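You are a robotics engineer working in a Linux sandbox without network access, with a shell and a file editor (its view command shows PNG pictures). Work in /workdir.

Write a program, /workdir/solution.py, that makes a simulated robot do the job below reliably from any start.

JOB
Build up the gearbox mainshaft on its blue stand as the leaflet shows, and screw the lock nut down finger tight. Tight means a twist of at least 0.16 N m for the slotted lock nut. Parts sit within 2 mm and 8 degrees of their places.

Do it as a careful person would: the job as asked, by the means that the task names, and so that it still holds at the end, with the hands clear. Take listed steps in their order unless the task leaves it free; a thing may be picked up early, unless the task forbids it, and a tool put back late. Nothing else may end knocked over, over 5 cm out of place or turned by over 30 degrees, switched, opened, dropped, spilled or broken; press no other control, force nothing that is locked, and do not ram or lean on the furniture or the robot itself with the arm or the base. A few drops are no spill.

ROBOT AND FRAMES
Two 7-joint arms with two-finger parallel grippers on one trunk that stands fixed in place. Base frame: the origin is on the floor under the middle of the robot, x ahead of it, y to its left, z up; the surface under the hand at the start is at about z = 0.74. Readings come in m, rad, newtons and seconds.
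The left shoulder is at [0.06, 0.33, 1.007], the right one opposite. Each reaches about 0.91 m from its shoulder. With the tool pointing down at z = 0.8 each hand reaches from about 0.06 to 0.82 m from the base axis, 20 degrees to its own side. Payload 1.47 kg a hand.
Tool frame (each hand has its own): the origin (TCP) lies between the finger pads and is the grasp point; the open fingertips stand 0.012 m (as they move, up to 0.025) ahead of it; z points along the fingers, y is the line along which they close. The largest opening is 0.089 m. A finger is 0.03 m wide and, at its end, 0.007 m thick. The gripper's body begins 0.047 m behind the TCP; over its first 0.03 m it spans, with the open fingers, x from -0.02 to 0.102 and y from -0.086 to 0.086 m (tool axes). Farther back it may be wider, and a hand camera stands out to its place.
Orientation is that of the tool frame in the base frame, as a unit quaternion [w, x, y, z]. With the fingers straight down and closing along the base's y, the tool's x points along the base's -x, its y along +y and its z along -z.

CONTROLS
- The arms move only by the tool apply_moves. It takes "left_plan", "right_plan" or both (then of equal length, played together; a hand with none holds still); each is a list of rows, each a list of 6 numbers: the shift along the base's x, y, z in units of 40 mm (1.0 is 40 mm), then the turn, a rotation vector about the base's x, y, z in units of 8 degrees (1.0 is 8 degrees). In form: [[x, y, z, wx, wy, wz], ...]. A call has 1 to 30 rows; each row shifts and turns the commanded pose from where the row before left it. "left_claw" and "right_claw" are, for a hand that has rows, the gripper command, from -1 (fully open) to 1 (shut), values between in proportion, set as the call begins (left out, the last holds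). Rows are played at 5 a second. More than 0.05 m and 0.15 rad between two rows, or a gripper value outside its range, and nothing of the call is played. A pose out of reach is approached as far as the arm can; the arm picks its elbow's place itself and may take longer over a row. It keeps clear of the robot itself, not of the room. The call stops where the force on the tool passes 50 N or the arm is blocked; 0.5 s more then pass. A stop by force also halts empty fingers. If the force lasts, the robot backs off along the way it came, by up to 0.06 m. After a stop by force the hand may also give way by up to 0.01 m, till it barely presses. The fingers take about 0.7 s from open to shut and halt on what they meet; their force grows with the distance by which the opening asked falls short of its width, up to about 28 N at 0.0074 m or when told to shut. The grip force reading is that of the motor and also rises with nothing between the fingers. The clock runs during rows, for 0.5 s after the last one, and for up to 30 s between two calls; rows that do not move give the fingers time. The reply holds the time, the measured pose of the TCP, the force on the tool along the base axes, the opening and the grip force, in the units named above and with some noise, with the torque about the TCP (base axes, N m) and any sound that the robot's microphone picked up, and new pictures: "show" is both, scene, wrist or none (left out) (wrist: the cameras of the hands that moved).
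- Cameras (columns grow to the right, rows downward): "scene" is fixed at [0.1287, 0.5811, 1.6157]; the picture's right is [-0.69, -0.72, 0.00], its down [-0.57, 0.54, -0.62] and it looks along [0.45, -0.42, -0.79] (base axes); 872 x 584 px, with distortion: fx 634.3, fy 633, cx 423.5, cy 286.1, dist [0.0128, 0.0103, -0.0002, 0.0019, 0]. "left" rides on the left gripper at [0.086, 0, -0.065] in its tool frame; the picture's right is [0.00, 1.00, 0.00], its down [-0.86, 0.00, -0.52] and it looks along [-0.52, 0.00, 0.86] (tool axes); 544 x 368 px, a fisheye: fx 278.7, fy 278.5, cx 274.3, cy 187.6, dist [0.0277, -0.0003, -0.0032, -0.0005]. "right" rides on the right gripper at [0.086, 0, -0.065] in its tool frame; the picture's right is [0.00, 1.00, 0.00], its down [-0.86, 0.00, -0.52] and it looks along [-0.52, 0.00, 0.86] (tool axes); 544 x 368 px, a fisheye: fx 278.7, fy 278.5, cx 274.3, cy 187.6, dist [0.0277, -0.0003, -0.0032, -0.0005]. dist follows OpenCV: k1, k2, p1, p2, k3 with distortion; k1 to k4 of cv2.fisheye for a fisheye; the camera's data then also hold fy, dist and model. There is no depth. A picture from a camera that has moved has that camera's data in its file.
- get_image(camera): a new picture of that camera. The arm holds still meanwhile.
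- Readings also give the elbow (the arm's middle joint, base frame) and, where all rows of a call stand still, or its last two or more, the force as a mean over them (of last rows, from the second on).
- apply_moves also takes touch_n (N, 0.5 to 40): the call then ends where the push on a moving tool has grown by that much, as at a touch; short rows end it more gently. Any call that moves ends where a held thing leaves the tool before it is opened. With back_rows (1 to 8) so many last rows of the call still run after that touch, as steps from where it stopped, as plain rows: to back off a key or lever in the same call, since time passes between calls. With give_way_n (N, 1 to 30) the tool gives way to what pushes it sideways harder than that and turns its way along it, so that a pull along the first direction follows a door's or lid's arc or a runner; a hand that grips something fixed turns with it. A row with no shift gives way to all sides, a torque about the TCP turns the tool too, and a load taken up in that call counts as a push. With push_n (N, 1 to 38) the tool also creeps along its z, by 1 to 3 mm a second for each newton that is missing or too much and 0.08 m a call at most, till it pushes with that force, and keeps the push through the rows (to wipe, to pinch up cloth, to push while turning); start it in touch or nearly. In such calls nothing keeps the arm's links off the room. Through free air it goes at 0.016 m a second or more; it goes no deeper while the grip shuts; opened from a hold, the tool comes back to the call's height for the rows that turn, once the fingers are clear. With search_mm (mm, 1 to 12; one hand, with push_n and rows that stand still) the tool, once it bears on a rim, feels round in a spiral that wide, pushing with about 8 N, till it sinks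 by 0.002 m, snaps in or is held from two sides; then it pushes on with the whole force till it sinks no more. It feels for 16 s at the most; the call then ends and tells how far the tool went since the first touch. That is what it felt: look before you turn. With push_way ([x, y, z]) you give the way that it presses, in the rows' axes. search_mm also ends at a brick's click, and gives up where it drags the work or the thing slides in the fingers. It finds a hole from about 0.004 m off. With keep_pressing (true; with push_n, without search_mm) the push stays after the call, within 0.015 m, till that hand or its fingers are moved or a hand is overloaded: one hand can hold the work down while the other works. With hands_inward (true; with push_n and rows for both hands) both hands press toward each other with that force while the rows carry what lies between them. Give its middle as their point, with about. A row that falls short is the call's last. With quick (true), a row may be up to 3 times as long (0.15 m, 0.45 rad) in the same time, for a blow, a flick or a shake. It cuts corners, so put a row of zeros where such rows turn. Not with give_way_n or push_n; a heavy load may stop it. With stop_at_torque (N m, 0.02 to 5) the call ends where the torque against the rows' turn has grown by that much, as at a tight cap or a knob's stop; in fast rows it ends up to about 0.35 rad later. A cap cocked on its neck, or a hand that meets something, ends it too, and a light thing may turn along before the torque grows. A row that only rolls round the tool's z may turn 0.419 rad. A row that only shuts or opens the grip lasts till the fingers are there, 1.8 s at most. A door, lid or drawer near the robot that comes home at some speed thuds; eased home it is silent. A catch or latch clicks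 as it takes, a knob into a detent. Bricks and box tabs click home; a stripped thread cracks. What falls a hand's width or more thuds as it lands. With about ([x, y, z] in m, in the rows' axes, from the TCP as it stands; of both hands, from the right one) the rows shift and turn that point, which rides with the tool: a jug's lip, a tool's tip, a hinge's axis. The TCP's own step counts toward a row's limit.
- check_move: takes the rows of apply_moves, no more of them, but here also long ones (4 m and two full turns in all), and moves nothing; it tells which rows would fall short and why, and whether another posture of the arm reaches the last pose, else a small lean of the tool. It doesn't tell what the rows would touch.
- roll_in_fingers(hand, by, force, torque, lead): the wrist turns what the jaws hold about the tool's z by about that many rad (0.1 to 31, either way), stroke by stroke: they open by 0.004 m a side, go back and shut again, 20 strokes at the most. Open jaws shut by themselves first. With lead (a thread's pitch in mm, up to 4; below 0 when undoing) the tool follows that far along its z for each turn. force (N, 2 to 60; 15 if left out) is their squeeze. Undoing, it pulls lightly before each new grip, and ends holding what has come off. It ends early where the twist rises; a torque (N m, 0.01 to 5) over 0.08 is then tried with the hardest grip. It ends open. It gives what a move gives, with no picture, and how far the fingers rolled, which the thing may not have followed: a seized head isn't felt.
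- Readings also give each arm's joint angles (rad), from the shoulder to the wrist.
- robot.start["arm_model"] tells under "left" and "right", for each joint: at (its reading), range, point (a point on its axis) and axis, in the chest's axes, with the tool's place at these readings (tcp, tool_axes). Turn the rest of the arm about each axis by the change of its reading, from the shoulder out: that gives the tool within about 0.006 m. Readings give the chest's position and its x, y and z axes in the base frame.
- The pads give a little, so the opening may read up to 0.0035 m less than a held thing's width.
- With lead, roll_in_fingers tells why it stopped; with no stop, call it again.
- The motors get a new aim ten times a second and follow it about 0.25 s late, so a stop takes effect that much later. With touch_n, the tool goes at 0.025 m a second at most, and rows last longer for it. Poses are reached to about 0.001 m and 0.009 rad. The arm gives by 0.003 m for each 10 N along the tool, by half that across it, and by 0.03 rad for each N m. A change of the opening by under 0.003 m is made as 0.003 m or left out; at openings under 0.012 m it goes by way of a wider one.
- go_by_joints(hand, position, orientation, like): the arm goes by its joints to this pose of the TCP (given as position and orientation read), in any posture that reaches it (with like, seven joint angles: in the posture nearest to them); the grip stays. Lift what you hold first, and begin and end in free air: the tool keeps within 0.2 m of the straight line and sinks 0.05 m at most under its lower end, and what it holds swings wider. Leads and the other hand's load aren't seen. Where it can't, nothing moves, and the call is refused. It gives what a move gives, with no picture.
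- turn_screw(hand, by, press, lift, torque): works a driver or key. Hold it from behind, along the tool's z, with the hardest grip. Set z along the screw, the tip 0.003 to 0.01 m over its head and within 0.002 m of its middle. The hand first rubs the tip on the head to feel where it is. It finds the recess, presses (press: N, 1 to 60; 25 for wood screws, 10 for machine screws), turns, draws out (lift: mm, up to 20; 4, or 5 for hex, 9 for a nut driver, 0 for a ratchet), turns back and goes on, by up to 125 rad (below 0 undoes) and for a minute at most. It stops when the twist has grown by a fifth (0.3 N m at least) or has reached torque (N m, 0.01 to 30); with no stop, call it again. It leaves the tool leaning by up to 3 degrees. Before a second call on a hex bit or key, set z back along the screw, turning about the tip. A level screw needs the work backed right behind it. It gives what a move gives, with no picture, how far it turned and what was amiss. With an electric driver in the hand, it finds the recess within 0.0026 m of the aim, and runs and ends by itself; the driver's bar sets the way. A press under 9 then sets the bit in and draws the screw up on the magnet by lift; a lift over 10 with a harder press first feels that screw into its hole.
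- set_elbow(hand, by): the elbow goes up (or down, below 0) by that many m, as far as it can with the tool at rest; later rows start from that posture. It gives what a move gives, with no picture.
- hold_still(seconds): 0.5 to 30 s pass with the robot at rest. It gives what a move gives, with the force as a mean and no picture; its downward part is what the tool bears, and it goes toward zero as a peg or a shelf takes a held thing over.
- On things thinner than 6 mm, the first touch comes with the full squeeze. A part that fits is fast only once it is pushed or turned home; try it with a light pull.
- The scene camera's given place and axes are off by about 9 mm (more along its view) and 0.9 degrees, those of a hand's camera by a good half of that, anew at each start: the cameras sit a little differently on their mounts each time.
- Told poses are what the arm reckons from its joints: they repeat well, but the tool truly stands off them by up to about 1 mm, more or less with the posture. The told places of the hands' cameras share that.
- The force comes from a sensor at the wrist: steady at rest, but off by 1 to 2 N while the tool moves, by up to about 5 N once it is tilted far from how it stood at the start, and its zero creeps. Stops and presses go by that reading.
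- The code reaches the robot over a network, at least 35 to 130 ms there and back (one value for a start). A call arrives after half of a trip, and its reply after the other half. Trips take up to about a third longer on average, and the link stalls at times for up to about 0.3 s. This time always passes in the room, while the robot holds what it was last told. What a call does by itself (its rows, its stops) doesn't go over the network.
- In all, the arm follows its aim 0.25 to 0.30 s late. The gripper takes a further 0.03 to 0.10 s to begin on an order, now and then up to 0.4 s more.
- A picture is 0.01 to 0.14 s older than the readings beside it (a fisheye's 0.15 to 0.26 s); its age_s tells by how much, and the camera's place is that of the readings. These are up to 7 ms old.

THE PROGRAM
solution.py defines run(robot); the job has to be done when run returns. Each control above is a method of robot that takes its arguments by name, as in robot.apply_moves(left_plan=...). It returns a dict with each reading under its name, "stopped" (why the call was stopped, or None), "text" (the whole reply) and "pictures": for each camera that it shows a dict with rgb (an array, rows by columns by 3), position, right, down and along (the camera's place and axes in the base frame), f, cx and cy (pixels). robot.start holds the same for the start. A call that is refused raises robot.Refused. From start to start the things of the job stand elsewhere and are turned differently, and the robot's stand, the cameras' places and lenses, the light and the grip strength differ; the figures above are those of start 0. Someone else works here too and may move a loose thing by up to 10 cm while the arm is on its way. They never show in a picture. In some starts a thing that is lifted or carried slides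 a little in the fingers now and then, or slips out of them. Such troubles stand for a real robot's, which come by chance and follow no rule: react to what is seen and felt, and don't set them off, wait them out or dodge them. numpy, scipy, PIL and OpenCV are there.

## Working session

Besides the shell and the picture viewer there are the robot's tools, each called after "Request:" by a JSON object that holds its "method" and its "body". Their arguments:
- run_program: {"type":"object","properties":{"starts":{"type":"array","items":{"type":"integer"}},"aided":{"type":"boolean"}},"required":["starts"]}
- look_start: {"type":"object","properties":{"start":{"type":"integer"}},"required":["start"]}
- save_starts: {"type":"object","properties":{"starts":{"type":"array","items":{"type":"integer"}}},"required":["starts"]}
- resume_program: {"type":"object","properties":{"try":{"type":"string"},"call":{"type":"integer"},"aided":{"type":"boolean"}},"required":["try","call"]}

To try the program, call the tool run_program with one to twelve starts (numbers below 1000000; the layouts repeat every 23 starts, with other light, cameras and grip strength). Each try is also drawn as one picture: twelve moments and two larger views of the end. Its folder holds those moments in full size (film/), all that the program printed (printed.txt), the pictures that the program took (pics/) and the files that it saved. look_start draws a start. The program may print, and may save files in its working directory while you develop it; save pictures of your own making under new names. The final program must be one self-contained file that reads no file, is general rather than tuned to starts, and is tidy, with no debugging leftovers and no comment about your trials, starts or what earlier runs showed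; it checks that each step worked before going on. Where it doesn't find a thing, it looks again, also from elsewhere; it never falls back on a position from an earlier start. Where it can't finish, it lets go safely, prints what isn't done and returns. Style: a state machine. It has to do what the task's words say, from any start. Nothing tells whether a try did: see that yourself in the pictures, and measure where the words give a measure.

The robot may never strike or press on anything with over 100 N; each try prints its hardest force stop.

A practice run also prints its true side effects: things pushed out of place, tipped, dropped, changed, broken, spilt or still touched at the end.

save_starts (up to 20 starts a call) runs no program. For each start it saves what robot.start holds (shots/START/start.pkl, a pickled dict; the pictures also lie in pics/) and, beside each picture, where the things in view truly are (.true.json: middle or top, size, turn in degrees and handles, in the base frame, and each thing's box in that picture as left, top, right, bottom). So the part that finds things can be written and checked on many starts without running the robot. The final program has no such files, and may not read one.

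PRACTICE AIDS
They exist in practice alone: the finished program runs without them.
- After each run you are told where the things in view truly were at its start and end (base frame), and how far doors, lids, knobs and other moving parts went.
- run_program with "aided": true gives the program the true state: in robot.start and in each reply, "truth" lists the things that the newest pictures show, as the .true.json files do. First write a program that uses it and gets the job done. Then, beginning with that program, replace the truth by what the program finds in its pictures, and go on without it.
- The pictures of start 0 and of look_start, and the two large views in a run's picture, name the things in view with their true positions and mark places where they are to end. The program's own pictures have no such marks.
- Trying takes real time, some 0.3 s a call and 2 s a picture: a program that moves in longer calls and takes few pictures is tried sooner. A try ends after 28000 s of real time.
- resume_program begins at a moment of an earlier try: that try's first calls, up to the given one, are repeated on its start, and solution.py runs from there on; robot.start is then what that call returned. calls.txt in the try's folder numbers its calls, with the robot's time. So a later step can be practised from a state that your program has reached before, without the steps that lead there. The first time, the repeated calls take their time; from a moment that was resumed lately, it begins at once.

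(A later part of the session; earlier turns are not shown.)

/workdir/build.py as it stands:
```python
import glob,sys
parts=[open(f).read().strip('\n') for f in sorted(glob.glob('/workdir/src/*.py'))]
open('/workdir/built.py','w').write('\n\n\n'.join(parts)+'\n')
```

```bash
cd /workdir && cat src/i_job.py
```

```text
# Camera x and y, heading and lean of the hand for each picture of the survey.
SURVEY = [(0.56, 0.3, 120, 20), (0.48, 0.5, 90, 20), (0.66, 0.5, 90, 20), (0.66, 0.24, 40, 45), (0.78, 0.3, 0, 10),
          (0.48, 0.3, 0, 10), (0.4, 0.14, -90, 25), (0.62, 0.12, -80, 45), (0.72, 0.04, 0, 20), (0.74, -0.1, -45, 30),
          (0.64, -0.2, -90, 30), (0.48, -0.2, -90, 10), (0.48, 0.0, -150, 30)]
RESTS = {"left": (np.array([0.36, 0.40, 1.10]), aim(0, 0)), "right": (np.array([0.25, -0.48, 1.12]), aim(-60 * DEG, 0))}
SHAFT_HEIGHT = 0.1765
NUT_PITCH = 1.5
NUT_TORQUE = 0.25
PROBE_LEAN = 64 * DEG
PROBE_OPENING = 0.0205
TWIST, STROKE = 64 * DEG, 13 * DEG
# How far these parts go onto the tip before they are let go, to be pressed or screwed home.
STARTED_AT = {BALL_BEARING: 0.013, LOCK_NUT: 0.007}
ATTEMPTS = 10


class Job:
    """The state machine. Each state is a method that returns the next state, or None at the end."""

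    def __init__(self, robot):
        self.left, self.right = Hand(robot, "left"), Hand(robot, "right")
        self.hand = self.left
        self.bench = self.tip = self.heading = self.part = self.survey_views = self.views = None
        self.feel_error = None      # by how much a felt height reads too high
        self.step = self.attempts = self.surveys = 0
        self.threaded = False       # the present part is, or may be, on the shaft
        self.tight = False          # the nut has stopped the wrist
        self.bare_pegs = []
        self.mistakes = []          # parts that were not found where the survey had put them

    def run(self):
        state = self.survey
        while state:
            try:
                state = state()
            except Trouble as trouble:
                print(f"{self.kind.name}: {trouble}")
                self.attempts += 1
                state = self.recover
            if state and self.attempts > ATTEMPTS:
                state = self.give_up

    @property
    def kind(self):
        return STEPS[min(self.step, len(STEPS) - 1)][0]

    @property
    def seat(self):
        return BENCH + STEPS[self.step][1]

    def on_axis(self, height):
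        return np.array([*self.tip[:2], height])

    def room(self, without=None, stack=True):
        if self.bench is None:
            return UNEXPLORED
        middle = self.bench.plate.middle if self.tip is None else self.tip
        prisms = [self.bench.plate, Prism(middle, BENCH + 0.042, 0.03), *self.bench.boards, *self.bench.clutter]
        prisms += [peg for peg in self.bare_pegs if without is None or peg.beside(without.middle) > 0]
        prisms += [part.prism() for part in self.bench.parts if part is not without]
        if stack:
            prisms += [Prism(middle, BENCH + SHAFT_HEIGHT + 0.007, 0.015)]
            prisms += [Prism(middle, BENCH + seat + kind.height, kind.diameter / 2) for kind, seat in STEPS[:self.step + 1]]
        return Room(prisms, self.bench.tall, middle[1])

    def rest(self, hand):
        hand.travel(*RESTS[hand.side], self.room())

    # Looking

    def survey(self):
        """Photographs the bench, calibrates the camera and finds all that is still to be fitted."""
        self.rest(self.right)
        self.left.grip(WIDEST)
        shift = 0.03 * min(self.surveys, 1) * level(2.4 * self.surveys)
        self.surveys += 1
        views, room = [], self.room()
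        for x, y, heading, lean in SURVEY:
            R = aim(heading * DEG, lean * DEG)
            places = np.array([x, y, 1.08]) - R @ LENS + np.array([shift, 0 * shift])
            q, strain = self.left.arm.postures(places, np.array([R, R]))
            usable = np.isfinite(strain) & (self.left.gaps(q, room) > 0)
            if usable.any():
                self.left.travel(places[usable.argmax()], R, room)
                views.append(self.left.look())
        if self.left.mount is None:
            self.left.mount = calibrate(views)
            for view in views:
                view.remount(self.left.mount)
        self.bench = Bench(views, [kind for kind, _ in STEPS[self.step:]], self.mistakes, self.bare_pegs)
        self.survey_views = views
        return self.gauge_shaft if self.feel_error is None else self.locate

    def gauge_shaft(self):
        """Measures the tip as the camera will see it while threading, and feels the height of the collar."""
        self.tip = np.array([*self.bench.plate.middle, BENCH + SHAFT_HEIGHT])
        self.heading = self.choose_heading()
        R = aim(self.heading, 50 * DEG)
        offset = 0.012 * UP - R @ pad_point(50 * DEG, 0.04)
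        self.left.travel(self.tip + offset + 0.02 * UP, R, self.room())
        for _ in range(4):
            self.left.settle(self.tip + offset, R)
            tip = Part(SHAFT_TIP, self.tip - UP * SHAFT_TIP.height / 2, UP)
            self.tip[:2] = centred(self.left.look(), tip, 2.5 * MM).middle[:2]
            if np.linalg.norm((self.tip - tip.middle)[:2]) < 0.4 * MM:
                break
        error = self.feel_top(0.030, self.seat, self.tip[2] + 0.004) - self.seat
        if abs(error) > 4 * MM:
            raise Trouble("the shaft's collar is not where it was expected")
        self.feel_error = error
        self.withdraw()
        return self.locate

    def choose_heading(self):
        """A heading at the shaft from which the hand reaches every seat and can twist a part by one spline."""
        room = self.room(stack=False)
        for heading in np.array([-100, -90, -80, -110, 10, 0, 20]) * DEG:
            poses = [(aim(heading + twist, lean), height) for twist, height in ((0, 0.2), (0, 0.05), (TWIST, 0.08))
                     for lean in (50 * DEG, 68 * DEG)]
            p = np.array([self.on_axis(BENCH + height) - R @ pad_point(50 * DEG, 0.04) for R, height in poses])
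            q, strain = self.left.arm.postures(p, np.array([R for R, _ in poses]))
            if np.isfinite(strain).all() and self.left.arm_gaps(q, room).min() > 0.005:
                return heading
        raise Trouble("the hand cannot work at the shaft")

    def close_looks(self, place):
        """Two pictures of a place from different sides, past the shaft and the tall things."""
        ways = np.array([UP * np.cos(slant) + level(turn) * np.sin(slant)
                         for slant in (0.52, 0.75) for turn in np.arange(12) * 30 * DEG])
        room = self.room()
        open_sight = room.clearance(place + np.linspace(0.04, 0.2, 17)[:, None, None] * ways).min(0) > 0.012
        steep, views = ways[:, 2] > 0.8, []
        self.left.grip(WIDEST)
        for _ in range(2):
            fresh = open_sight & (angle_between(ways, views[0].p - place) > 0.7 if views else True)
            for distance, usable in (0.19, steep), (0.26, steep), (0.24, ~steep), (0.33, True):
                view = self.left.view_from(place, ways[fresh & usable], distance, room)
                if view:
                    views.append(view)
                    break
        return views

    def doubt(self, part, reason):
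        """Asks for a new survey, unless the last one has already found the part again in spite of such a doubt."""
        if not any(part.repeats(wrong) for wrong in self.mistakes):
            self.mistakes.append(part)
            raise Trouble(reason)

    def measure(self, part, views):
        """Fits the part to the views and lays it level where it stands on level ground."""
        crops = Crops(views, part.middle)
        found = max(crops.search(part.kind, part.middle), crops.fit(part, 0.001, 0.05, resting), key=lambda p: p.score)
        ground = self.bench.ground(found)
        axis = unit(found.axis * [1, 1, 0]) if found.lying else UP
        if ground and angle_between(found.axis, axis) < (25 if part.kind.thin else 10) * DEG:
            flat = Part(part.kind, found.middle + (found.axis - axis) * part.kind.height / 2 * (not found.lying), axis)
            flat = crops.fit(flat.laid_on(ground), (0.002, 0.002, 0.001), 1e-4)
            if abs(flat.low - ground) < 4 * MM or ground == PEG_SEAT:
                found = flat.laid_on(ground)
        if crops.judge(found) < -0.33:
            self.doubt(part, "it is not where it was seen")
        self.bench.parts[self.bench.parts.index(part)] = self.part = found

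    def locate(self):
        """Looks closely at the next part."""
        parts = [part for part in self.bench.parts if part.kind is self.kind]
        if not parts:
            raise Trouble("it is not in sight")
        part = min(parts, key=lambda part: np.linalg.norm(part.middle - self.tip))
        self.views = (self.close_looks(part.middle) + nearest(self.survey_views, part.middle))[:2]
        self.measure(part, self.views)
        return self.pick

    # Handling

    def fits_shaft(self, held):
        """Whether a part that is held like this can be lowered far enough before the shaft meets the hand."""
        return can_stand(held) and self.deepest(held) < self.seat + (0.018 if self.step < 3 else 0)

    def deepest(self, held):
        return self.tip[2] - room_for_shaft(held.foot, held.axis)

    def pick(self):
        """Takes the part; the right hand takes what the left cannot reach."""
        self.hand = self.left
        grasp = plan_grasp(self.left, self.part, self.room(self.part), self.fits_shaft)
        if grasp:
            self.hover(grasp)
            view = self.left.look()
            self.measure(self.part, self.views + [view])
            latest = Crops([view], self.part.middle)
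            again = latest.fit(self.part, (0.003, 0.003, 0.001), 1e-4)
            if np.linalg.norm((again.middle - self.part.middle)[:2]) > 3 * MM or latest.judge(again) < -0.45:
                self.doubt(self.part, "it has moved")
            grasp = plan_grasp(self.left, self.part, self.room(self.part), self.fits_shaft)
        if not grasp:
            grasp = plan_grasp(self.right, self.part, self.room(self.part), can_stand)
            if not grasp:
                raise Trouble("neither hand can reach it")
            self.hand = self.right
            self.rest(self.left)
        hand = self.hand
        self.hover(grasp)
        hand.settle(grasp.p + 0.03 * grasp.away, grasp.R)
        hand.slide(grasp.p - 2 * MM * UP * self.part.lies_flat, grasp.R, step=0.005, touch=5)
        if np.linalg.norm(hand.p - grasp.p) > 3.5 * MM:
            raise Trouble("the fingers met something on their way down")
        if self.bench.on_peg(self.part.middle):
            self.bare_pegs.append(Prism(self.part.middle, BENCH + 0.024, self.kind.bore / 2 + 0.004))
        self.close_on(hand, Part(self.kind, self.part.middle, grasp.R @ grasp.held.axis))
        self.bench.parts.remove(self.part)
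        hand.slide(hand.p + HOVER * grasp.away, step=0.008)
        return self.thread if hand is self.left and self.fits_shaft(hand.held) else self.set_aside

    def hover(self, grasp):
        self.hand.grip(grasp.opening)
        self.hand.travel(grasp.p + HOVER * grasp.away, grasp.R, self.room())

    def close_on(self, hand, part):
        """Shuts the fingers on the part, which centres it between them."""
        hand.grip(0)
        held = part.moved(-hand.R.T @ hand.p, hand.R.T)
        if not -(1.8 + 0.4 * part.kind.teeth) * MM < hand.width - held.gripped < MM:
            self.mistakes.append(part)
            raise Trouble("the fingers did not close on it")
        square = [1, 0, 1] if held.gripped == part.kind.diameter else [0, 1, 0]
        hand.held = Part(part.kind, held.middle * [1, 0, 1], unit(held.axis * square))

    def free_place(self, hand):
        """A pose that puts the held part on a free piece of the bench."""
        room = self.room()
        places = box_points((0.34, 0.54), self.tip[1] + np.array([-0.3, 0.3]), (BENCH, BENCH), 0.02)
        cost = np.linalg.norm(places - [0.44, self.tip[1], BENCH], axis=1) - 6 * room.clearance(places, 0.08)
        places = places[np.argsort(cost)[:40]]
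        for place in places:
            p, R = map(np.array, zip(*(put_down(hand.held, heading, place) for heading in np.arange(24) * 15 * DEG)))
            q, strain = hand.arm.postures(p, R)
            points = placed(hand.outline(hand.width + 0.016), p + 2 * MM * UP, R)
            free = (room.clearance(points).min(1) > MM) & (TRUNK.beside(points).min(1) > 0.03)
            cost = np.where(free & (hand.arm_gaps(q, room) > 0.01), strain + 0.2 * abs(q - hand.q).max(1), np.inf)
            if cost.min() < 2:
                return p[cost.argmin()], R[cost.argmin()]
        raise Trouble("there is no place to set it down")

    def set_aside(self):
        """Stands the part where the left hand can take it well."""
        hand, held = self.hand, self.hand.held
        p, R = self.free_place(hand)
        hand.travel(p + 0.045 * UP, R, self.room())
        hand.settle(p + 0.02 * UP, R)
        hand.slide(p - 4 * MM * UP, R, step=0.004, touch=4)
        hand.grip(hand.width + 0.016)
        self.bench.parts.append(held.moved(hand.p, hand.R).laid_on(BENCH))
        hand.slide(hand.p + HOVER * UP)
        if hand is self.right:
            self.rest(hand)
        self.attempts += 1
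        return self.locate

    # Work at the shaft

    def look_in_hand(self):
        """Measures how the part sits in the fingers, in which it may have slid."""
        hand = self.left
        view = hand.look()
        before, pads = hand.held.moved(hand.p, hand.R), hand.R[:, 1]

        def between_pads(kind, middles, axes):
            return -(((middles - before.middle) @ pads) / 0.008) ** 2

        crops = Crops([view], before.middle)
        found = max((crops.fit(before, (shift, shift, 1e-5), 1e-4, between_pads) for shift in (0.001, 0.004)),
                    key=lambda part: part.score)
        hand.held = centred(view, found, MM).moved(-hand.R.T @ hand.p, hand.R.T)

    @property
    def foot(self):
        return self.left.p + self.left.R @ self.left.held.foot

    def thread(self):
        """Brings the part over the tip, works it down as far as the hand can go and lets go."""
        hand = self.left
        hand.travel(*upright(hand.held, self.heading, self.tip + 0.035 * UP), self.room())
        self.threaded = True
        for height in self.tip[2] + 0.012, None, None:
            height = height or self.foot[2] + 0.005
            hand.slide(hand.p + UP * (height - self.foot[2]), step=0.008, touch=None if height > self.tip[2] else 12)
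            self.centre()
            if self.work_down():
                break
        if self.foot[2] > self.tip[2] - 4 * MM:
            hand.slide(hand.p + 0.03 * UP)
            self.threaded = False
            return self.set_aside
        hand.grip(hand.width + 0.016)
        return self.press if self.kind is BALL_BEARING else self.check

    def centre(self):
        """Stands the held part upright on the shaft's axis, at its present height."""
        hand = self.left
        self.look_in_hand()
        p, R = upright(hand.held, self.heading, self.on_axis(self.foot[2]))
        if self.foot[2] > self.tip[2] + 2 * MM:
            hand.settle(p, R)
        else:
            hand.slide(p, R, touch=12)

    def finger_stop(self):
        """The height at which fingers that hold the present part come down on the parts below."""
        wider = [seat + kind.belt[1] for kind, seat in STEPS[:self.step] if kind.diameter > self.kind.diameter - MM]
        return BENCH + max(wider, default=0)

    def release_height(self):
        """How far down the hand is to take the foot of the held part."""
        hand = self.left
        if self.kind in STARTED_AT:
            return self.tip[2] - STARTED_AT[self.kind]
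        under_foot = self.foot[2] - placed(np.vstack(finger_points(hand.width)), hand.p, hand.R)[:, 2].min()
        return max(self.seat, self.deepest(hand.held) + 2 * MM, self.finger_stop() + under_foot)

    def work_down(self):
        """Lowers the held part. Where it catches, the hand presses and twists it to and fro, then feels round."""
        hand, kind, goal = self.left, self.kind, self.release_height()
        span = 2 * np.pi / kind.splines + 4 * DEG if kind.splines else 2 * STROKE
        push = {"push_n": 14 if kind.splines else 5 if kind.thin else 10, "push_way": [0, 0, -1]}
        strokes = int(np.ceil(span / STROKE))
        ways, free, idle = cycle([1] * strokes + [-1] * strokes), True, 0
        for _ in range(60):
            before = self.foot[2]
            if free:
                hand.slide(hand.p + UP * (goal - 2 * MM - before), step=0.005, touch=5)
            elif idle < 2 * strokes:
                rows = [[0, 0, 0, 0, 0, next(ways) * span / strokes / 6 / (8 * DEG)]] * 6
                hand.play(rows, about=(self.foot - hand.p).tolist(), give_way_n=2, **push)
            elif idle == 2 * strokes and kind is not BALL_BEARING:
                hand.play([[0.0] * 6] * 3, search_mm=3, **push)
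            else:
                break
            sunk = before - self.foot[2]
            if self.foot[2] < goal + 2 * MM:
                return True
            idle = 0 if free or sunk > 0.5 * MM else idle + 1
            free = not free and sunk > 6 * MM
        return self.foot[2] < self.seat + 8 * MM

    def press(self):
        """Presses the ball bearing home with upright fingertips, which twist it to and fro."""
        hand, R = self.left, aim(self.heading, 0)
        self.withdraw()
        hand.travel(self.tip + 0.06 * UP, R, self.room())
        hand.grip(PROBE_OPENING)
        hand.settle(self.tip + UP * (0.018 + fingertip(hand.width)), R)
        hand.slide(self.on_axis(self.seat + fingertip(hand.width)), R, step=0.005, touch=5)
        idle = 0
        for stroke in range(30):
            before = hand.p[2]
            hand.play([[0, 0, 0, 0, 0, 0.5 * (-1) ** stroke]] * 6, push_n=min(18 + 6 * stroke, 36))
            idle = 0 if hand.p[2] < before - 0.3 * MM else idle + 1
            if idle == 2:
                break
        self.withdraw()
        return self.check

    def feel_top(self, opening, height, start):
        """Presses the fingertips down on both sides of the shaft from `start`; gives the height at which they stop."""
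        hand = self.left
        R, corner = aim(self.heading, PROBE_LEAN), np.array([-0.015, 0, fingertip(opening)])
        if angle_between(hand.R[:, 2], UP) > 150 * DEG or np.linalg.norm((hand.p - self.tip)[:2]) > 0.04:
            start = self.tip[2] + 0.025
            hand.travel(self.on_axis(start + 0.01) - R @ corner, R, self.room())
        hand.slide(hand.p + UP * max(0, start - placed(corner[None], hand.p, hand.R)[0, 2]), step=0.015)
        hand.settle(self.on_axis(start) - R @ corner, R)
        hand.grip(opening)
        corner[2] = fingertip(hand.width)
        hand.slide(self.on_axis(height - 0.005) - R @ corner, R, step=0.005, touch=8)
        return (hand.p + hand.R @ corner)[2]

    def withdraw(self):
        hand = self.left
        hand.slide(hand.p + UP * max(0.01, self.tip[2] + 0.035 - placed(hand.outline(), hand.p, hand.R)[:, 2].min()))

    def check(self):
        """Presses on the part and feels whether it sits at its height."""
        hand, kind = self.left, self.kind
        top = self.seat + kind.height
        start = np.clip(hand.p[2] + kind.height - 0.008, top + 0.008, self.tip[2] + kind.height + 0.004)
        excess = self.feel_top(max(kind.bore + 2.5 * MM, PROBE_OPENING), top, start) - self.feel_error - top
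        print(f"{kind.name}: {excess / MM:+.1f} mm from its seat")
        if excess < -2 * MM:
            self.threaded = False
            raise Trouble("it is not on the shaft")
        if excess < 1.5 * MM and (self.tight or kind is not LOCK_NUT):
            self.withdraw()
            self.step, self.attempts, self.threaded = self.step + 1, 0, False
            return self.locate if self.step < len(STEPS) else self.finish
        self.part = Part(kind, self.on_axis(self.seat + excess + kind.height / 2), UP)
        self.attempts += 1
        if kind is LOCK_NUT and self.part.foot[2] < self.tip[2] - 4.5 * MM:
            return self.tighten
        return self.press if kind is BALL_BEARING else self.reseat

    def reseat(self):
        """Takes hold of a part that is stuck on the shaft, frees it and lowers it again."""
        hand, kind = self.left, self.kind
        rise = max(-3 * MM if kind.thin else kind.belt[0] + 3 * MM, self.finger_stop() + 1.5 * MM - self.part.foot[2])
        if rise > kind.belt[1] - 3 * MM:
            return self.check
        hand.slide(hand.p + 0.006 * UP)
        hand.grip(kind.diameter + 0.016)
        R = aim(self.heading, 58 * DEG)
        p = self.part.foot + rise * UP - R @ pad_point(58 * DEG, kind.diameter)
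        hand.settle(p + UP * (kind.height - rise + 0.006), R)
        hand.slide(p, R, step=0.005, touch=5)
        self.close_on(hand, self.part)
        hand.slide(hand.p + 0.003 * UP, step=0.002, touch=15)
        self.centre()
        self.work_down()
        hand.grip(hand.width + 0.016)
        return self.check

    def tighten(self):
        """Rolls the nut down with upright fingers until it is tight. One that jammed is first turned back."""
        hand, foot = self.left, self.part.foot[2]
        self.withdraw()
        hand.grip(LOCK_NUT.diameter + 0.012)
        hand.travel(self.tip + 0.06 * UP, aim(self.heading, 0), self.room())
        turns = [-6] * self.tight + [31] * 8
        self.tight = False
        for turn in turns:
            R = tilt_to(-hand.R[:, 2]).T @ hand.R
            hand.settle(self.on_axis(max(foot, self.seat) + 4.5 * MM + fingertip(LOCK_NUT.diameter)), R)
            start = hand.p[2]
            hand.call("roll_in_fingers", hand="left", by=turn, force=15, torque=NUT_TORQUE, lead=NUT_PITCH if turn > 0 else -NUT_PITCH)
            foot -= start - hand.p[2]
            if turn > 0 and hand.stopped:
                self.tight = "torque" in hand.stopped
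                break
        hand.grip(LOCK_NUT.diameter + 0.016)
        self.withdraw()
        return self.check

    # Ends and recovery

    def clear_off(self):
        """Lifts the working hand out of whatever it was doing."""
        hand = self.hand
        low = placed(hand.outline(), hand.p, hand.R)[:, 2].min()
        at_shaft = self.tip is not None and np.linalg.norm((hand.p - self.tip)[:2]) < 0.035
        if not hand.held or at_shaft and low < self.tip[2]:
            hand.grip(hand.width + 0.012)
        if at_shaft:
            self.withdraw()
        elif low < BENCH + 0.06:
            hand.slide(hand.p + UP * (BENCH + 0.06 - low), step=0.015)

    def recover(self):
        self.clear_off()
        if self.hand.held:
            self.threaded = False
            return self.set_aside
        if self.threaded:
            self.left.travel(self.tip + 0.07 * UP, aim(self.heading, PROBE_LEAN), self.room())
            return self.check
        return self.survey

    def finish(self):
        self.rest(self.left)
        print("The mainshaft is built up and the lock nut is tight.")

    def give_up(self):
        """Lets go safely and tells what is left undone."""
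        for action in self.clear_off, lambda: self.hand.held and self.set_aside(), lambda: self.rest(self.hand):
            try:
                action()
            except Trouble as trouble:
                print(f"While leaving: {trouble}")
        print("Not done:", ", ".join(kind.name for kind, _ in STEPS[self.step:]))


def run(robot):
    Job(robot).run()
```

```bash
cd /workdir && python3 build.py && python3 -c "import built" && wc built.py && cat solution.py && ls runs | tail -5
```

```text
 1467  9440 74722 built.py
import sys
sys.path.insert(0,'/workdir')
from dev import run
023_start26
023_start28
023_start32
023_start34
023_start36
```

Request:
{"method": "run_program", "body": {"starts": [51,56,62,64,67,46,49,53], "aided": true}}

```text
start 51: the program ran to its end; ended at 1164 s after 761 calls; force stops 0; side effects: none; picture: runs/024_start51/film.png
truly, at the start (base frame, m): bronze thrust washer middle [0.66, -0.168, 0.759], turned -90.0 degrees; large needle bearing middle [0.397, 0.101, 0.753], turned -140.0 degrees; large gear middle [0.742, 0.253, 0.761], turned 96.0 degrees; brass synchro ring middle [0.743, -0.078, 0.761], turned -90.0 degrees; splined hub middle [0.494, 0.062, 0.748], turned -11.0 degrees; grooved sleeve middle [0.746, 0.158, 0.755], turned 45.0 degrees; brass synchro ring middle [0.743, -0.168, 0.761], turned -90.0 degrees; small needle bearing middle [0.727, 0.032, 0.752], turned 159.0 degrees; medium gear middle [0.61, 0.437, 0.752], turned 169.0 degrees; black spacer middle [0.614, 0.004, 0.747], turned -116.0 degrees; small gear middle [0.412, 0.217, 0.749], turned -125.0 degrees; ball bearing middle [0.749, -0.272, 0.746], turned -47.0 degrees; steel washer middle [0.525, -0.168, 0.759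], turned -90.0 degrees; slotted lock nut middle [0.653, 0.246, 0.754], turned 33.0 degrees
truly, at the end (base frame, m): large gear middle [0.641, 0.077, 0.8], turned 70.0 degrees; grooved sleeve middle [0.64, 0.077, 0.821], turned 29.0 degrees; brass synchro ring middle [0.64, 0.077, 0.832], turned -179.0 degrees; medium gear middle [0.64, 0.077, 0.841], turned 100.0 degrees; black spacer middle [0.64, 0.077, 0.86], turned 72.0 degrees; small gear middle [0.64, 0.077, 0.877], turned -61.0 degrees; ball bearing middle [0.64, 0.077, 0.892], turned -144.0 degrees; steel washer middle [0.64, 0.077, 0.899], turned -88.0 degrees; slotted lock nut middle [0.64, 0.077, 0.907], turned 20.0 degrees
bronze thrust washer: -0.3 mm from its seat
large needle bearing: -1.2 mm from its seat
large gear: -0.4 mm from its seat
brass synchro ring: -0.0 mm from its seat
splined hub: -0.1 mm from its seat
grooved sleeve: the grooved sleeve slipped out of the fingers
grooved sleeve: -0.8 mm from its seat
brass synchro ring: -0.6 mm from its seat
small needle bearing: -1.1 mm from its seat
medium gear: -0.2 mm from its seat
black spacer: -0.4 mm from its seat
small gear: +0.0 mm from its seat
ball bearing: -0.1 mm from its seat
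steel washer: +0.3 mm from its seat
slotted lock nut: +9.6 mm from its seat
slotted lock nut: +0.8 mm from its seat
The mainshaft is built up and the lock nut is tight.

start 56: the program ran to its end; ended at 1196 s after 774 calls; force stops 0; side effects: none; picture: runs/024_start56/film.png
truly, at the start (base frame, m): bronze thrust washer middle [0.61, -0.115, 0.759], turned -98.0 degrees; large needle bearing middle [0.657, 0.086, 0.753], turned 95.0 degrees; large gear middle [0.846, 0.46, 0.753], turned 85.0 degrees; brass synchro ring middle [0.704, -0.037, 0.761], turned -98.0 degrees; splined hub middle [0.61, 0.285, 0.756], turned -176.0 degrees; grooved sleeve middle [0.617, 0.384, 0.758], turned -34.0 degrees; brass synchro ring middle [0.692, -0.126, 0.761], turned -98.0 degrees; small needle bearing middle [0.438, 0.117, 0.752], turned 99.0 degrees; medium gear middle [0.576, 0.166, 0.757], turned 75.0 degrees; black spacer middle [0.808, -0.164, 0.747], turned 159.0 degrees; small gear middle [0.434, 0.351, 0.749], turned 34.0 degrees; ball bearing middle [0.773, 0.126, 0.746], turned 95.0 degrees; steel washer middle [0.476, -0.096, 0.759], turned -98.0 degrees; slotted lock nut middle [0.536, 0.432, 0.754], turned 15.0 degrees
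truly, at the end (base frame, m): large gear middle [0.64, 0.177, 0.8], turned 22.0 degrees; grooved sleeve middle [0.64, 0.177, 0.821], turned -49.0 degrees; brass synchro ring middle [0.64, 0.177, 0.832], turned -110.0 degrees; medium gear middle [0.64, 0.177, 0.841], turned -37.0 degrees; black spacer middle [0.64, 0.177, 0.86], turned 22.0 degrees; small gear middle [0.64, 0.177, 0.877], turned 58.0 degrees; ball bearing middle [0.64, 0.177, 0.892], turned 73.0 degrees; steel washer middle [0.64, 0.177, 0.899], turned -35.0 degrees; slotted lock nut middle [0.64, 0.177, 0.907], turned 7.0 degrees; parts board middle [0.635, 0.377, 0.751], turned -90.0 degrees
bronze thrust washer: -0.4 mm from its seat
large needle bearing: -1.0 mm from its seat
large gear: -0.3 mm from its seat
brass synchro ring: -0.0 mm from its seat
splined hub: -0.2 mm from its seat
grooved sleeve: it is not where it was seen
grooved sleeve: -0.8 mm from its seat
brass synchro ring: -0.3 mm from its seat
small needle bearing: -0.7 mm from its seat
medium gear: -0.1 mm from its seat
black spacer: -0.3 mm from its seat
small gear: +0.3 mm from its seat
ball bearing: +0.3 mm from its seat
steel washer: -0.2 mm from its seat
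slotted lock nut: +9.7 mm from its seat
slotted lock nut: +1.0 mm from its seat
The mainshaft is built up and the lock nut is tight.

start 62: the program ran to its end; ended at 1269 s after 821 calls; force stops 0; side effects: none; picture: runs/024_start62/film.png
truly, at the start (base frame, m): bronze thrust washer middle [0.657, -0.089, 0.759], turned -72.0 degrees; large needle bearing middle [0.84, -0.119, 0.753], turned -108.0 degrees; large gear middle [0.8, 0.486, 0.758], turned 157.0 degrees; brass synchro ring middle [0.707, 0.023, 0.761], turned -72.0 degrees; splined hub middle [0.755, 0.302, 0.756], turned -69.0 degrees; grooved sleeve middle [0.76, 0.147, 0.75], turned -79.0 degrees; brass synchro ring middle [0.735, -0.062, 0.761], turned -72.0 degrees; small needle bearing middle [0.441, 0.146, 0.752], turned -167.0 degrees; medium gear middle [0.423, 0.28, 0.752], turned -44.0 degrees; black spacer middle [0.468, -0.039, 0.755], turned 43.0 degrees; small gear middle [0.624, 0.454, 0.757], turned -165.0 degrees; ball bearing middle [0.547, 0.163, 0.746], turned 32.0 degrees; steel washer middle [0.528, -0.131, 0.759], turned -72.0 degrees; slotted lock nut middle [0.524, 0.264, 0.751], turned -112.0 degrees
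truly, at the end (base frame, m): large gear middle [0.64, 0.177, 0.8], turned 102.0 degrees; grooved sleeve middle [0.64, 0.177, 0.821], turned -111.0 degrees; brass synchro ring middle [0.64, 0.177, 0.832], turned 172.0 degrees; medium gear middle [0.64, 0.177, 0.841], turned -26.0 degrees; black spacer middle [0.64, 0.177, 0.86], turned 87.0 degrees; small gear middle [0.64, 0.177, 0.877], turned -178.0 degrees; ball bearing middle [0.64, 0.177, 0.892], turned 47.0 degrees; steel washer middle [0.64, 0.178, 0.899], turned -39.0 degrees; slotted lock nut middle [0.64, 0.177, 0.907], turned -77.0 degrees
bronze thrust washer: -0.2 mm from its seat
large needle bearing: a move went out of reach
large needle bearing: go_by_joints was refused: it found no way there; nothing moved
large needle bearing: go_by_joints was refused: it found no way there; nothing moved
large needle bearing: go_by_joints was refused: it found no way there; nothing moved
large needle bearing: -0.9 mm from its seat
large gear: -0.5 mm from its seat
brass synchro ring: -1.0 mm from its seat
splined hub: -0.2 mm from its seat
grooved sleeve: the fingers did not close on it
grooved sleeve: -0.9 mm from its seat
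brass synchro ring: -0.3 mm from its seat
small needle bearing: -0.9 mm from its seat
medium gear: -0.3 mm from its seat
black spacer: -0.2 mm from its seat
small gear: -0.2 mm from its seat
ball bearing: -0.2 mm from its seat
steel washer: -0.0 mm from its seat
slotted lock nut: +9.5 mm from its seat
slotted lock nut: +0.7 mm from its seat
The mainshaft is built up and the lock nut is tight.

start 64: the program ran to its end; ended at 1267 s after 906 calls; force stops 1, the hardest at 50 N; side effects: none; picture: runs/024_start64/film.png
truly, at the start (base frame, m): bronze thrust washer middle [0.67, -0.004, 0.759], turned -89.0 degrees; large needle bearing middle [0.375, 0.019, 0.753], turned -27.0 degrees; large gear middle [0.728, 0.515, 0.761], turned 84.0 degrees; brass synchro ring middle [0.751, 0.088, 0.761], turned -89.0 degrees; splined hub middle [0.565, 0.628, 0.748], turned 162.0 degrees; grooved sleeve middle [0.654, 0.303, 0.759], turned 77.0 degrees; brass synchro ring middle [0.753, -0.002, 0.761], turned -89.0 degrees; small needle bearing middle [0.766, 0.203, 0.752], turned -100.0 degrees; medium gear middle [0.44, 0.218, 0.752], turned 161.0 degrees; black spacer middle [0.711, -0.065, 0.752], turned -85.0 degrees; small gear middle [0.641, 0.424, 0.757], turned 42.0 degrees; ball bearing middle [0.435, 0.118, 0.746], turned -10.0 degrees; steel washer middle [0.535, -0.008, 0.759], turned -89.0 degrees; slotted lock nut middle [0.555, 0.532, 0.752], turned 120.0 degrees
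truly, at the end (base frame, m): large gear middle [0.641, 0.227, 0.8], turned 17.0 degrees; splined hub middle [0.64, 0.227, 0.821], turned 119.0 degrees; grooved sleeve middle [0.64, 0.227, 0.821], turned 69.0 degrees; brass synchro ring middle [0.64, 0.227, 0.832], turned 141.0 degrees; small needle bearing middle [0.64, 0.227, 0.841], turned -123.0 degrees; medium gear middle [0.44, 0.218, 0.752], turned 161.0 degrees; black spacer middle [0.711, -0.065, 0.752], turned -85.0 degrees; small gear middle [0.641, 0.424, 0.757], turned 41.0 degrees; ball bearing middle [0.435, 0.118, 0.746], turned -10.0 degrees; steel washer middle [0.535, -0.008, 0.759], turned -89.0 degrees; slotted lock nut middle [0.555, 0.532, 0.752], turned 120.0 degrees; yellow hose middle [0.558, -0.293, 0.743]; red hose middle [0.544, -0.401, 0.743]; red hose plug middle [0.637, -0.37, 0.747], turned -88.0 degrees; yellow hose plug middle [0.655, -0.319, 0.747], turned -90.0 degrees; yellow hose plug middle [0.655, -0.267, 0.747], turned -90.0 degrees
bronze thrust washer: +0.0 mm from its seat
large needle bearing: -1.0 mm from its seat
large gear: -0.2 mm from its seat
brass synchro ring: -0.4 mm from its seat
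splined hub: -0.2 mm from its seat
grooved sleeve: -1.0 mm from its seat
brass synchro ring: -0.3 mm from its seat
small needle bearing: -3.2 mm from its seat
small needle bearing: it is not on the shaft
small needle bearing: it is not where it was seen
small needle bearing: it is not where it was seen
small needle bearing: it is not where it was seen
small needle bearing: it is not where it was seen
small needle bearing: it is not where it was seen
small needle bearing: it is not where it was seen
small needle bearing: it is not where it was seen
small needle bearing: neither hand can reach it
small needle bearing: the fingers did not close on it
small needle bearing: it is not where it was seen
Not done: small needle bearing, medium gear, black spacer, small gear, ball bearing, steel washer, slotted lock nut

start 67: the program ran to its end; ended at 1389 s after 960 calls; force stops 0; side effects: none; picture: runs/024_start67/film.png
truly, at the start (base frame, m): bronze thrust washer middle [0.664, -0.208, 0.759], turned -94.0 degrees; large needle bearing middle [0.437, 0.055, 0.753], turned -126.0 degrees; large gear middle [0.599, 0.273, 0.761], turned -125.0 degrees; brass synchro ring middle [0.752, -0.123, 0.761], turned -94.0 degrees; splined hub middle [0.521, 0.383, 0.756], turned 18.0 degrees; grooved sleeve middle [0.705, 0.06, 0.756], turned 169.0 degrees; brass synchro ring middle [0.747, -0.213, 0.761], turned -94.0 degrees; small needle bearing middle [0.443, -0.056, 0.752], turned -4.0 degrees; medium gear middle [0.538, 0.123, 0.752], turned 124.0 degrees; black spacer middle [0.573, -0.148, 0.755], turned 146.0 degrees; small gear middle [0.496, 0.285, 0.757], turned -2.0 degrees; ball bearing middle [0.584, 0.003, 0.746], turned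 -49.0 degrees; steel washer middle [0.529, -0.199, 0.759], turned -94.0 degrees; slotted lock nut middle [0.679, 0.377, 0.746], turned 114.0 degrees
truly, at the end (base frame, m): large gear middle [0.64, 0.077, 0.8], turned -129.0 degrees; grooved sleeve middle [0.64, 0.077, 0.821], turned 131.0 degrees; brass synchro ring middle [0.64, 0.077, 0.832], turned -142.0 degrees; medium gear middle [0.64, 0.077, 0.841], turned 149.0 degrees; black spacer middle [0.64, 0.077, 0.86], turned 124.0 degrees; small gear middle [0.64, 0.077, 0.877], turned 1.0 degrees; ball bearing middle [0.64, 0.077, 0.892], turned -153.0 degrees; steel washer middle [0.64, 0.077, 0.899], turned -69.0 degrees; slotted lock nut middle [0.64, 0.077, 0.907], turned 96.0 degrees; parts board middle [0.503, 0.292, 0.751], turned -104.0 degrees
bronze thrust washer: -0.3 mm from its seat
large needle bearing: -0.8 mm from its seat
large gear: -0.1 mm from its seat
brass synchro ring: -0.6 mm from its seat
splined hub: the splined hub slipped out of the fingers
splined hub: it has moved
splined hub: +0.0 mm from its seat
grooved sleeve: -0.4 mm from its seat
brass synchro ring: -0.4 mm from its seat
small needle bearing: -0.9 mm from its seat
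medium gear: the medium gear slipped out of the fingers
medium gear: the medium gear slipped out of the fingers
medium gear: -0.3 mm from its seat
black spacer: -0.1 mm from its seat
small gear: +0.1 mm from its seat
ball bearing: +0.0 mm from its seat
steel washer: -0.1 mm from its seat
slotted lock nut: +9.8 mm from its seat
slotted lock nut: +0.8 mm from its seat
The mainshaft is built up and the lock nut is tight.

start 46: the program ran to its end; ended at 1104 s after 706 calls; force stops 0; side effects: none; picture: runs/024_start46/film.png
truly, at the start (base frame, m): bronze thrust washer middle [0.569, -0.072, 0.759], turned -88.0 degrees; large needle bearing middle [0.499, -0.073, 0.761], turned 48.0 degrees; large gear middle [0.42, 0.412, 0.753], turned 16.0 degrees; brass synchro ring middle [0.649, 0.021, 0.761], turned -88.0 degrees; splined hub middle [0.68, 0.441, 0.756], turned 151.0 degrees; grooved sleeve middle [0.558, 0.226, 0.75], turned 153.0 degrees; brass synchro ring middle [0.652, -0.069, 0.761], turned -88.0 degrees; small needle bearing middle [0.474, 0.151, 0.752], turned 167.0 degrees; medium gear middle [0.822, 0.471, 0.752], turned 168.0 degrees; black spacer middle [0.565, 0.118, 0.747], turned 68.0 degrees; small gear middle [0.354, 0.231, 0.749], turned 14.0 degrees; ball bearing middle [0.734, 0.143, 0.746], turned -108.0 degrees; steel washer middle [0.434, -0.078, 0.759], turned -88.0 degrees; slotted lock nut middle [0.712, 0.26, 0.746], turned 101.0 degrees; parts board middle [0.542, -0.028, 0.751], turned -88.0 degrees
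truly, at the end (base frame, m): large gear middle [0.64, 0.177, 0.8], turned 4.0 degrees; grooved sleeve middle [0.64, 0.177, 0.821], turned 112.0 degrees; brass synchro ring middle [0.64, 0.177, 0.832], turned -126.0 degrees; medium gear middle [0.64, 0.177, 0.841], turned 107.0 degrees; black spacer middle [0.64, 0.177, 0.86], turned -85.0 degrees; small gear middle [0.64, 0.177, 0.877], turned 60.0 degrees; ball bearing middle [0.64, 0.177, 0.892], turned 93.0 degrees; steel washer middle [0.64, 0.177, 0.899], turned -50.0 degrees; slotted lock nut middle [0.64, 0.177, 0.907], turned 92.0 degrees
bronze thrust washer: -0.1 mm from its seat
large needle bearing: -1.0 mm from its seat
large gear: -0.3 mm from its seat
brass synchro ring: -0.2 mm from its seat
splined hub: +0.1 mm from its seat
grooved sleeve: -0.9 mm from its seat
brass synchro ring: -0.7 mm from its seat
small needle bearing: -0.8 mm from its seat
medium gear: -0.1 mm from its seat
black spacer: -0.3 mm from its seat
small gear: +0.2 mm from its seat
ball bearing: +0.3 mm from its seat
steel washer: +0.3 mm from its seat
slotted lock nut: +9.9 mm from its seat
slotted lock nut: +0.4 mm from its seat
slotted lock nut: +0.9 mm from its seat
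The mainshaft is built up and the lock nut is tight.

start 49: the program ran to its end; ended at 1046 s after 671 calls; force stops 0; side effects: none; picture: runs/024_start49/film.png
truly, at the start (base frame, m): bronze thrust washer middle [0.66, -0.068, 0.759], turned -90.0 degrees; large needle bearing middle [0.416, 0.133, 0.753], turned 128.0 degrees; large gear middle [0.768, 0.474, 0.759], turned 97.0 degrees; brass synchro ring middle [0.743, 0.022, 0.761], turned -90.0 degrees; splined hub middle [0.491, 0.194, 0.748], turned 95.0 degrees; grooved sleeve middle [0.735, 0.204, 0.75], turned 113.0 degrees; brass synchro ring middle [0.743, -0.068, 0.761], turned -90.0 degrees; small needle bearing middle [0.552, 0.198, 0.752], turned 170.0 degrees; medium gear middle [0.587, 0.548, 0.752], turned 172.0 degrees; black spacer middle [0.702, -0.161, 0.747], turned -108.0 degrees; small gear middle [0.472, 0.268, 0.756], turned 150.0 degrees; ball bearing middle [0.585, -0.104, 0.754], turned -2.0 degrees; steel washer middle [0.525, -0.068, 0.759], turned -90.0 degrees; slotted lock nut middle [0.615, 0.348, 0.754], turned -170.0 degrees
truly, at the end (base frame, m): large gear middle [0.64, 0.177, 0.8], turned 44.0 degrees; grooved sleeve middle [0.64, 0.177, 0.821], turned 91.0 degrees; brass synchro ring middle [0.64, 0.177, 0.832], turned 148.0 degrees; medium gear middle [0.64, 0.177, 0.841], turned 102.0 degrees; black spacer middle [0.64, 0.177, 0.86], turned -132.0 degrees; small gear middle [0.64, 0.177, 0.877], turned -178.0 degrees; ball bearing middle [0.64, 0.177, 0.892], turned 15.0 degrees; steel washer middle [0.64, 0.177, 0.899], turned -44.0 degrees; slotted lock nut middle [0.64, 0.177, 0.907], turned -156.0 degrees; parts board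 middle [0.611, 0.374, 0.751], turned -89.0 degrees
bronze thrust washer: -0.0 mm from its seat
large needle bearing: -0.7 mm from its seat
large gear: -0.4 mm from its seat
brass synchro ring: -0.3 mm from its seat
splined hub: +0.1 mm from its seat
grooved sleeve: -0.8 mm from its seat
brass synchro ring: -0.5 mm from its seat
small needle bearing: -0.7 mm from its seat
medium gear: -0.3 mm from its seat
black spacer: -0.2 mm from its seat
small gear: +0.1 mm from its seat
ball bearing: +0.2 mm from its seat
steel washer: +0.1 mm from its seat
slotted lock nut: +9.7 mm from its seat
slotted lock nut: +0.7 mm from its seat
The mainshaft is built up and the lock nut is tight.

start 53: the program ran to its end; ended at 1123 s after 742 calls; force stops 0; side effects: none; picture: runs/024_start53/film.png
truly, at the start (base frame, m): bronze thrust washer middle [0.676, -0.086, 0.759], turned -88.0 degrees; large needle bearing middle [0.63, -0.154, 0.757], turned 173.0 degrees; large gear middle [0.706, 0.538, 0.758], turned 66.0 degrees; brass synchro ring middle [0.755, 0.007, 0.761], turned -88.0 degrees; splined hub middle [0.751, 0.228, 0.748], turned -39.0 degrees; grooved sleeve middle [0.645, 0.247, 0.757], turned -84.0 degrees; brass synchro ring middle [0.759, -0.083, 0.761], turned -88.0 degrees; small needle bearing middle [0.553, 0.122, 0.752], turned -164.0 degrees; medium gear middle [0.578, 0.396, 0.76], turned 77.0 degrees; black spacer middle [0.343, 0.065, 0.747], turned -150.0 degrees; small gear middle [0.536, 0.2, 0.749], turned -29.0 degrees; ball bearing middle [0.442, 0.154, 0.746], turned -7.0 degrees; steel washer middle [0.541, -0.091, 0.759], turned -88.0 degrees; slotted lock nut middle [0.727, 0.159, 0.746], turned 76.0 degrees
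truly, at the end (base frame, m): large gear middle [0.641, 0.177, 0.8], turned -25.0 degrees; grooved sleeve middle [0.64, 0.177, 0.821], turned -71.0 degrees; brass synchro ring middle [0.64, 0.177, 0.832], turned 127.0 degrees; medium gear middle [0.64, 0.177, 0.841], turned 69.0 degrees; black spacer middle [0.64, 0.177, 0.86], turned -102.0 degrees; small gear middle [0.64, 0.177, 0.877], turned 2.0 degrees; ball bearing middle [0.64, 0.177, 0.892], turned 32.0 degrees; steel washer middle [0.64, 0.177, 0.899], turned -52.0 degrees; slotted lock nut middle [0.64, 0.177, 0.907], turned 72.0 degrees; parts board middle [0.553, 0.416, 0.751], turned -79.0 degrees
bronze thrust washer: the bronze thrust washer slipped out of the fingers
bronze thrust washer: +40.3 mm from its seat
bronze thrust washer: -0.1 mm from its seat
large needle bearing: -1.1 mm from its seat
large gear: -0.2 mm from its seat
brass synchro ring: -0.7 mm from its seat
splined hub: -0.0 mm from its seat
grooved sleeve: -0.9 mm from its seat
brass synchro ring: -0.9 mm from its seat
small needle bearing: -0.6 mm from its seat
medium gear: +0.1 mm from its seat
black spacer: -0.2 mm from its seat
small gear: +0.3 mm from its seat
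ball bearing: +0.3 mm from its seat
steel washer: -0.2 mm from its seat
slotted lock nut: +9.8 mm from its seat
slotted lock nut: +1.0 mm from its seat
The mainshaft is built up and the lock nut is tight.
```

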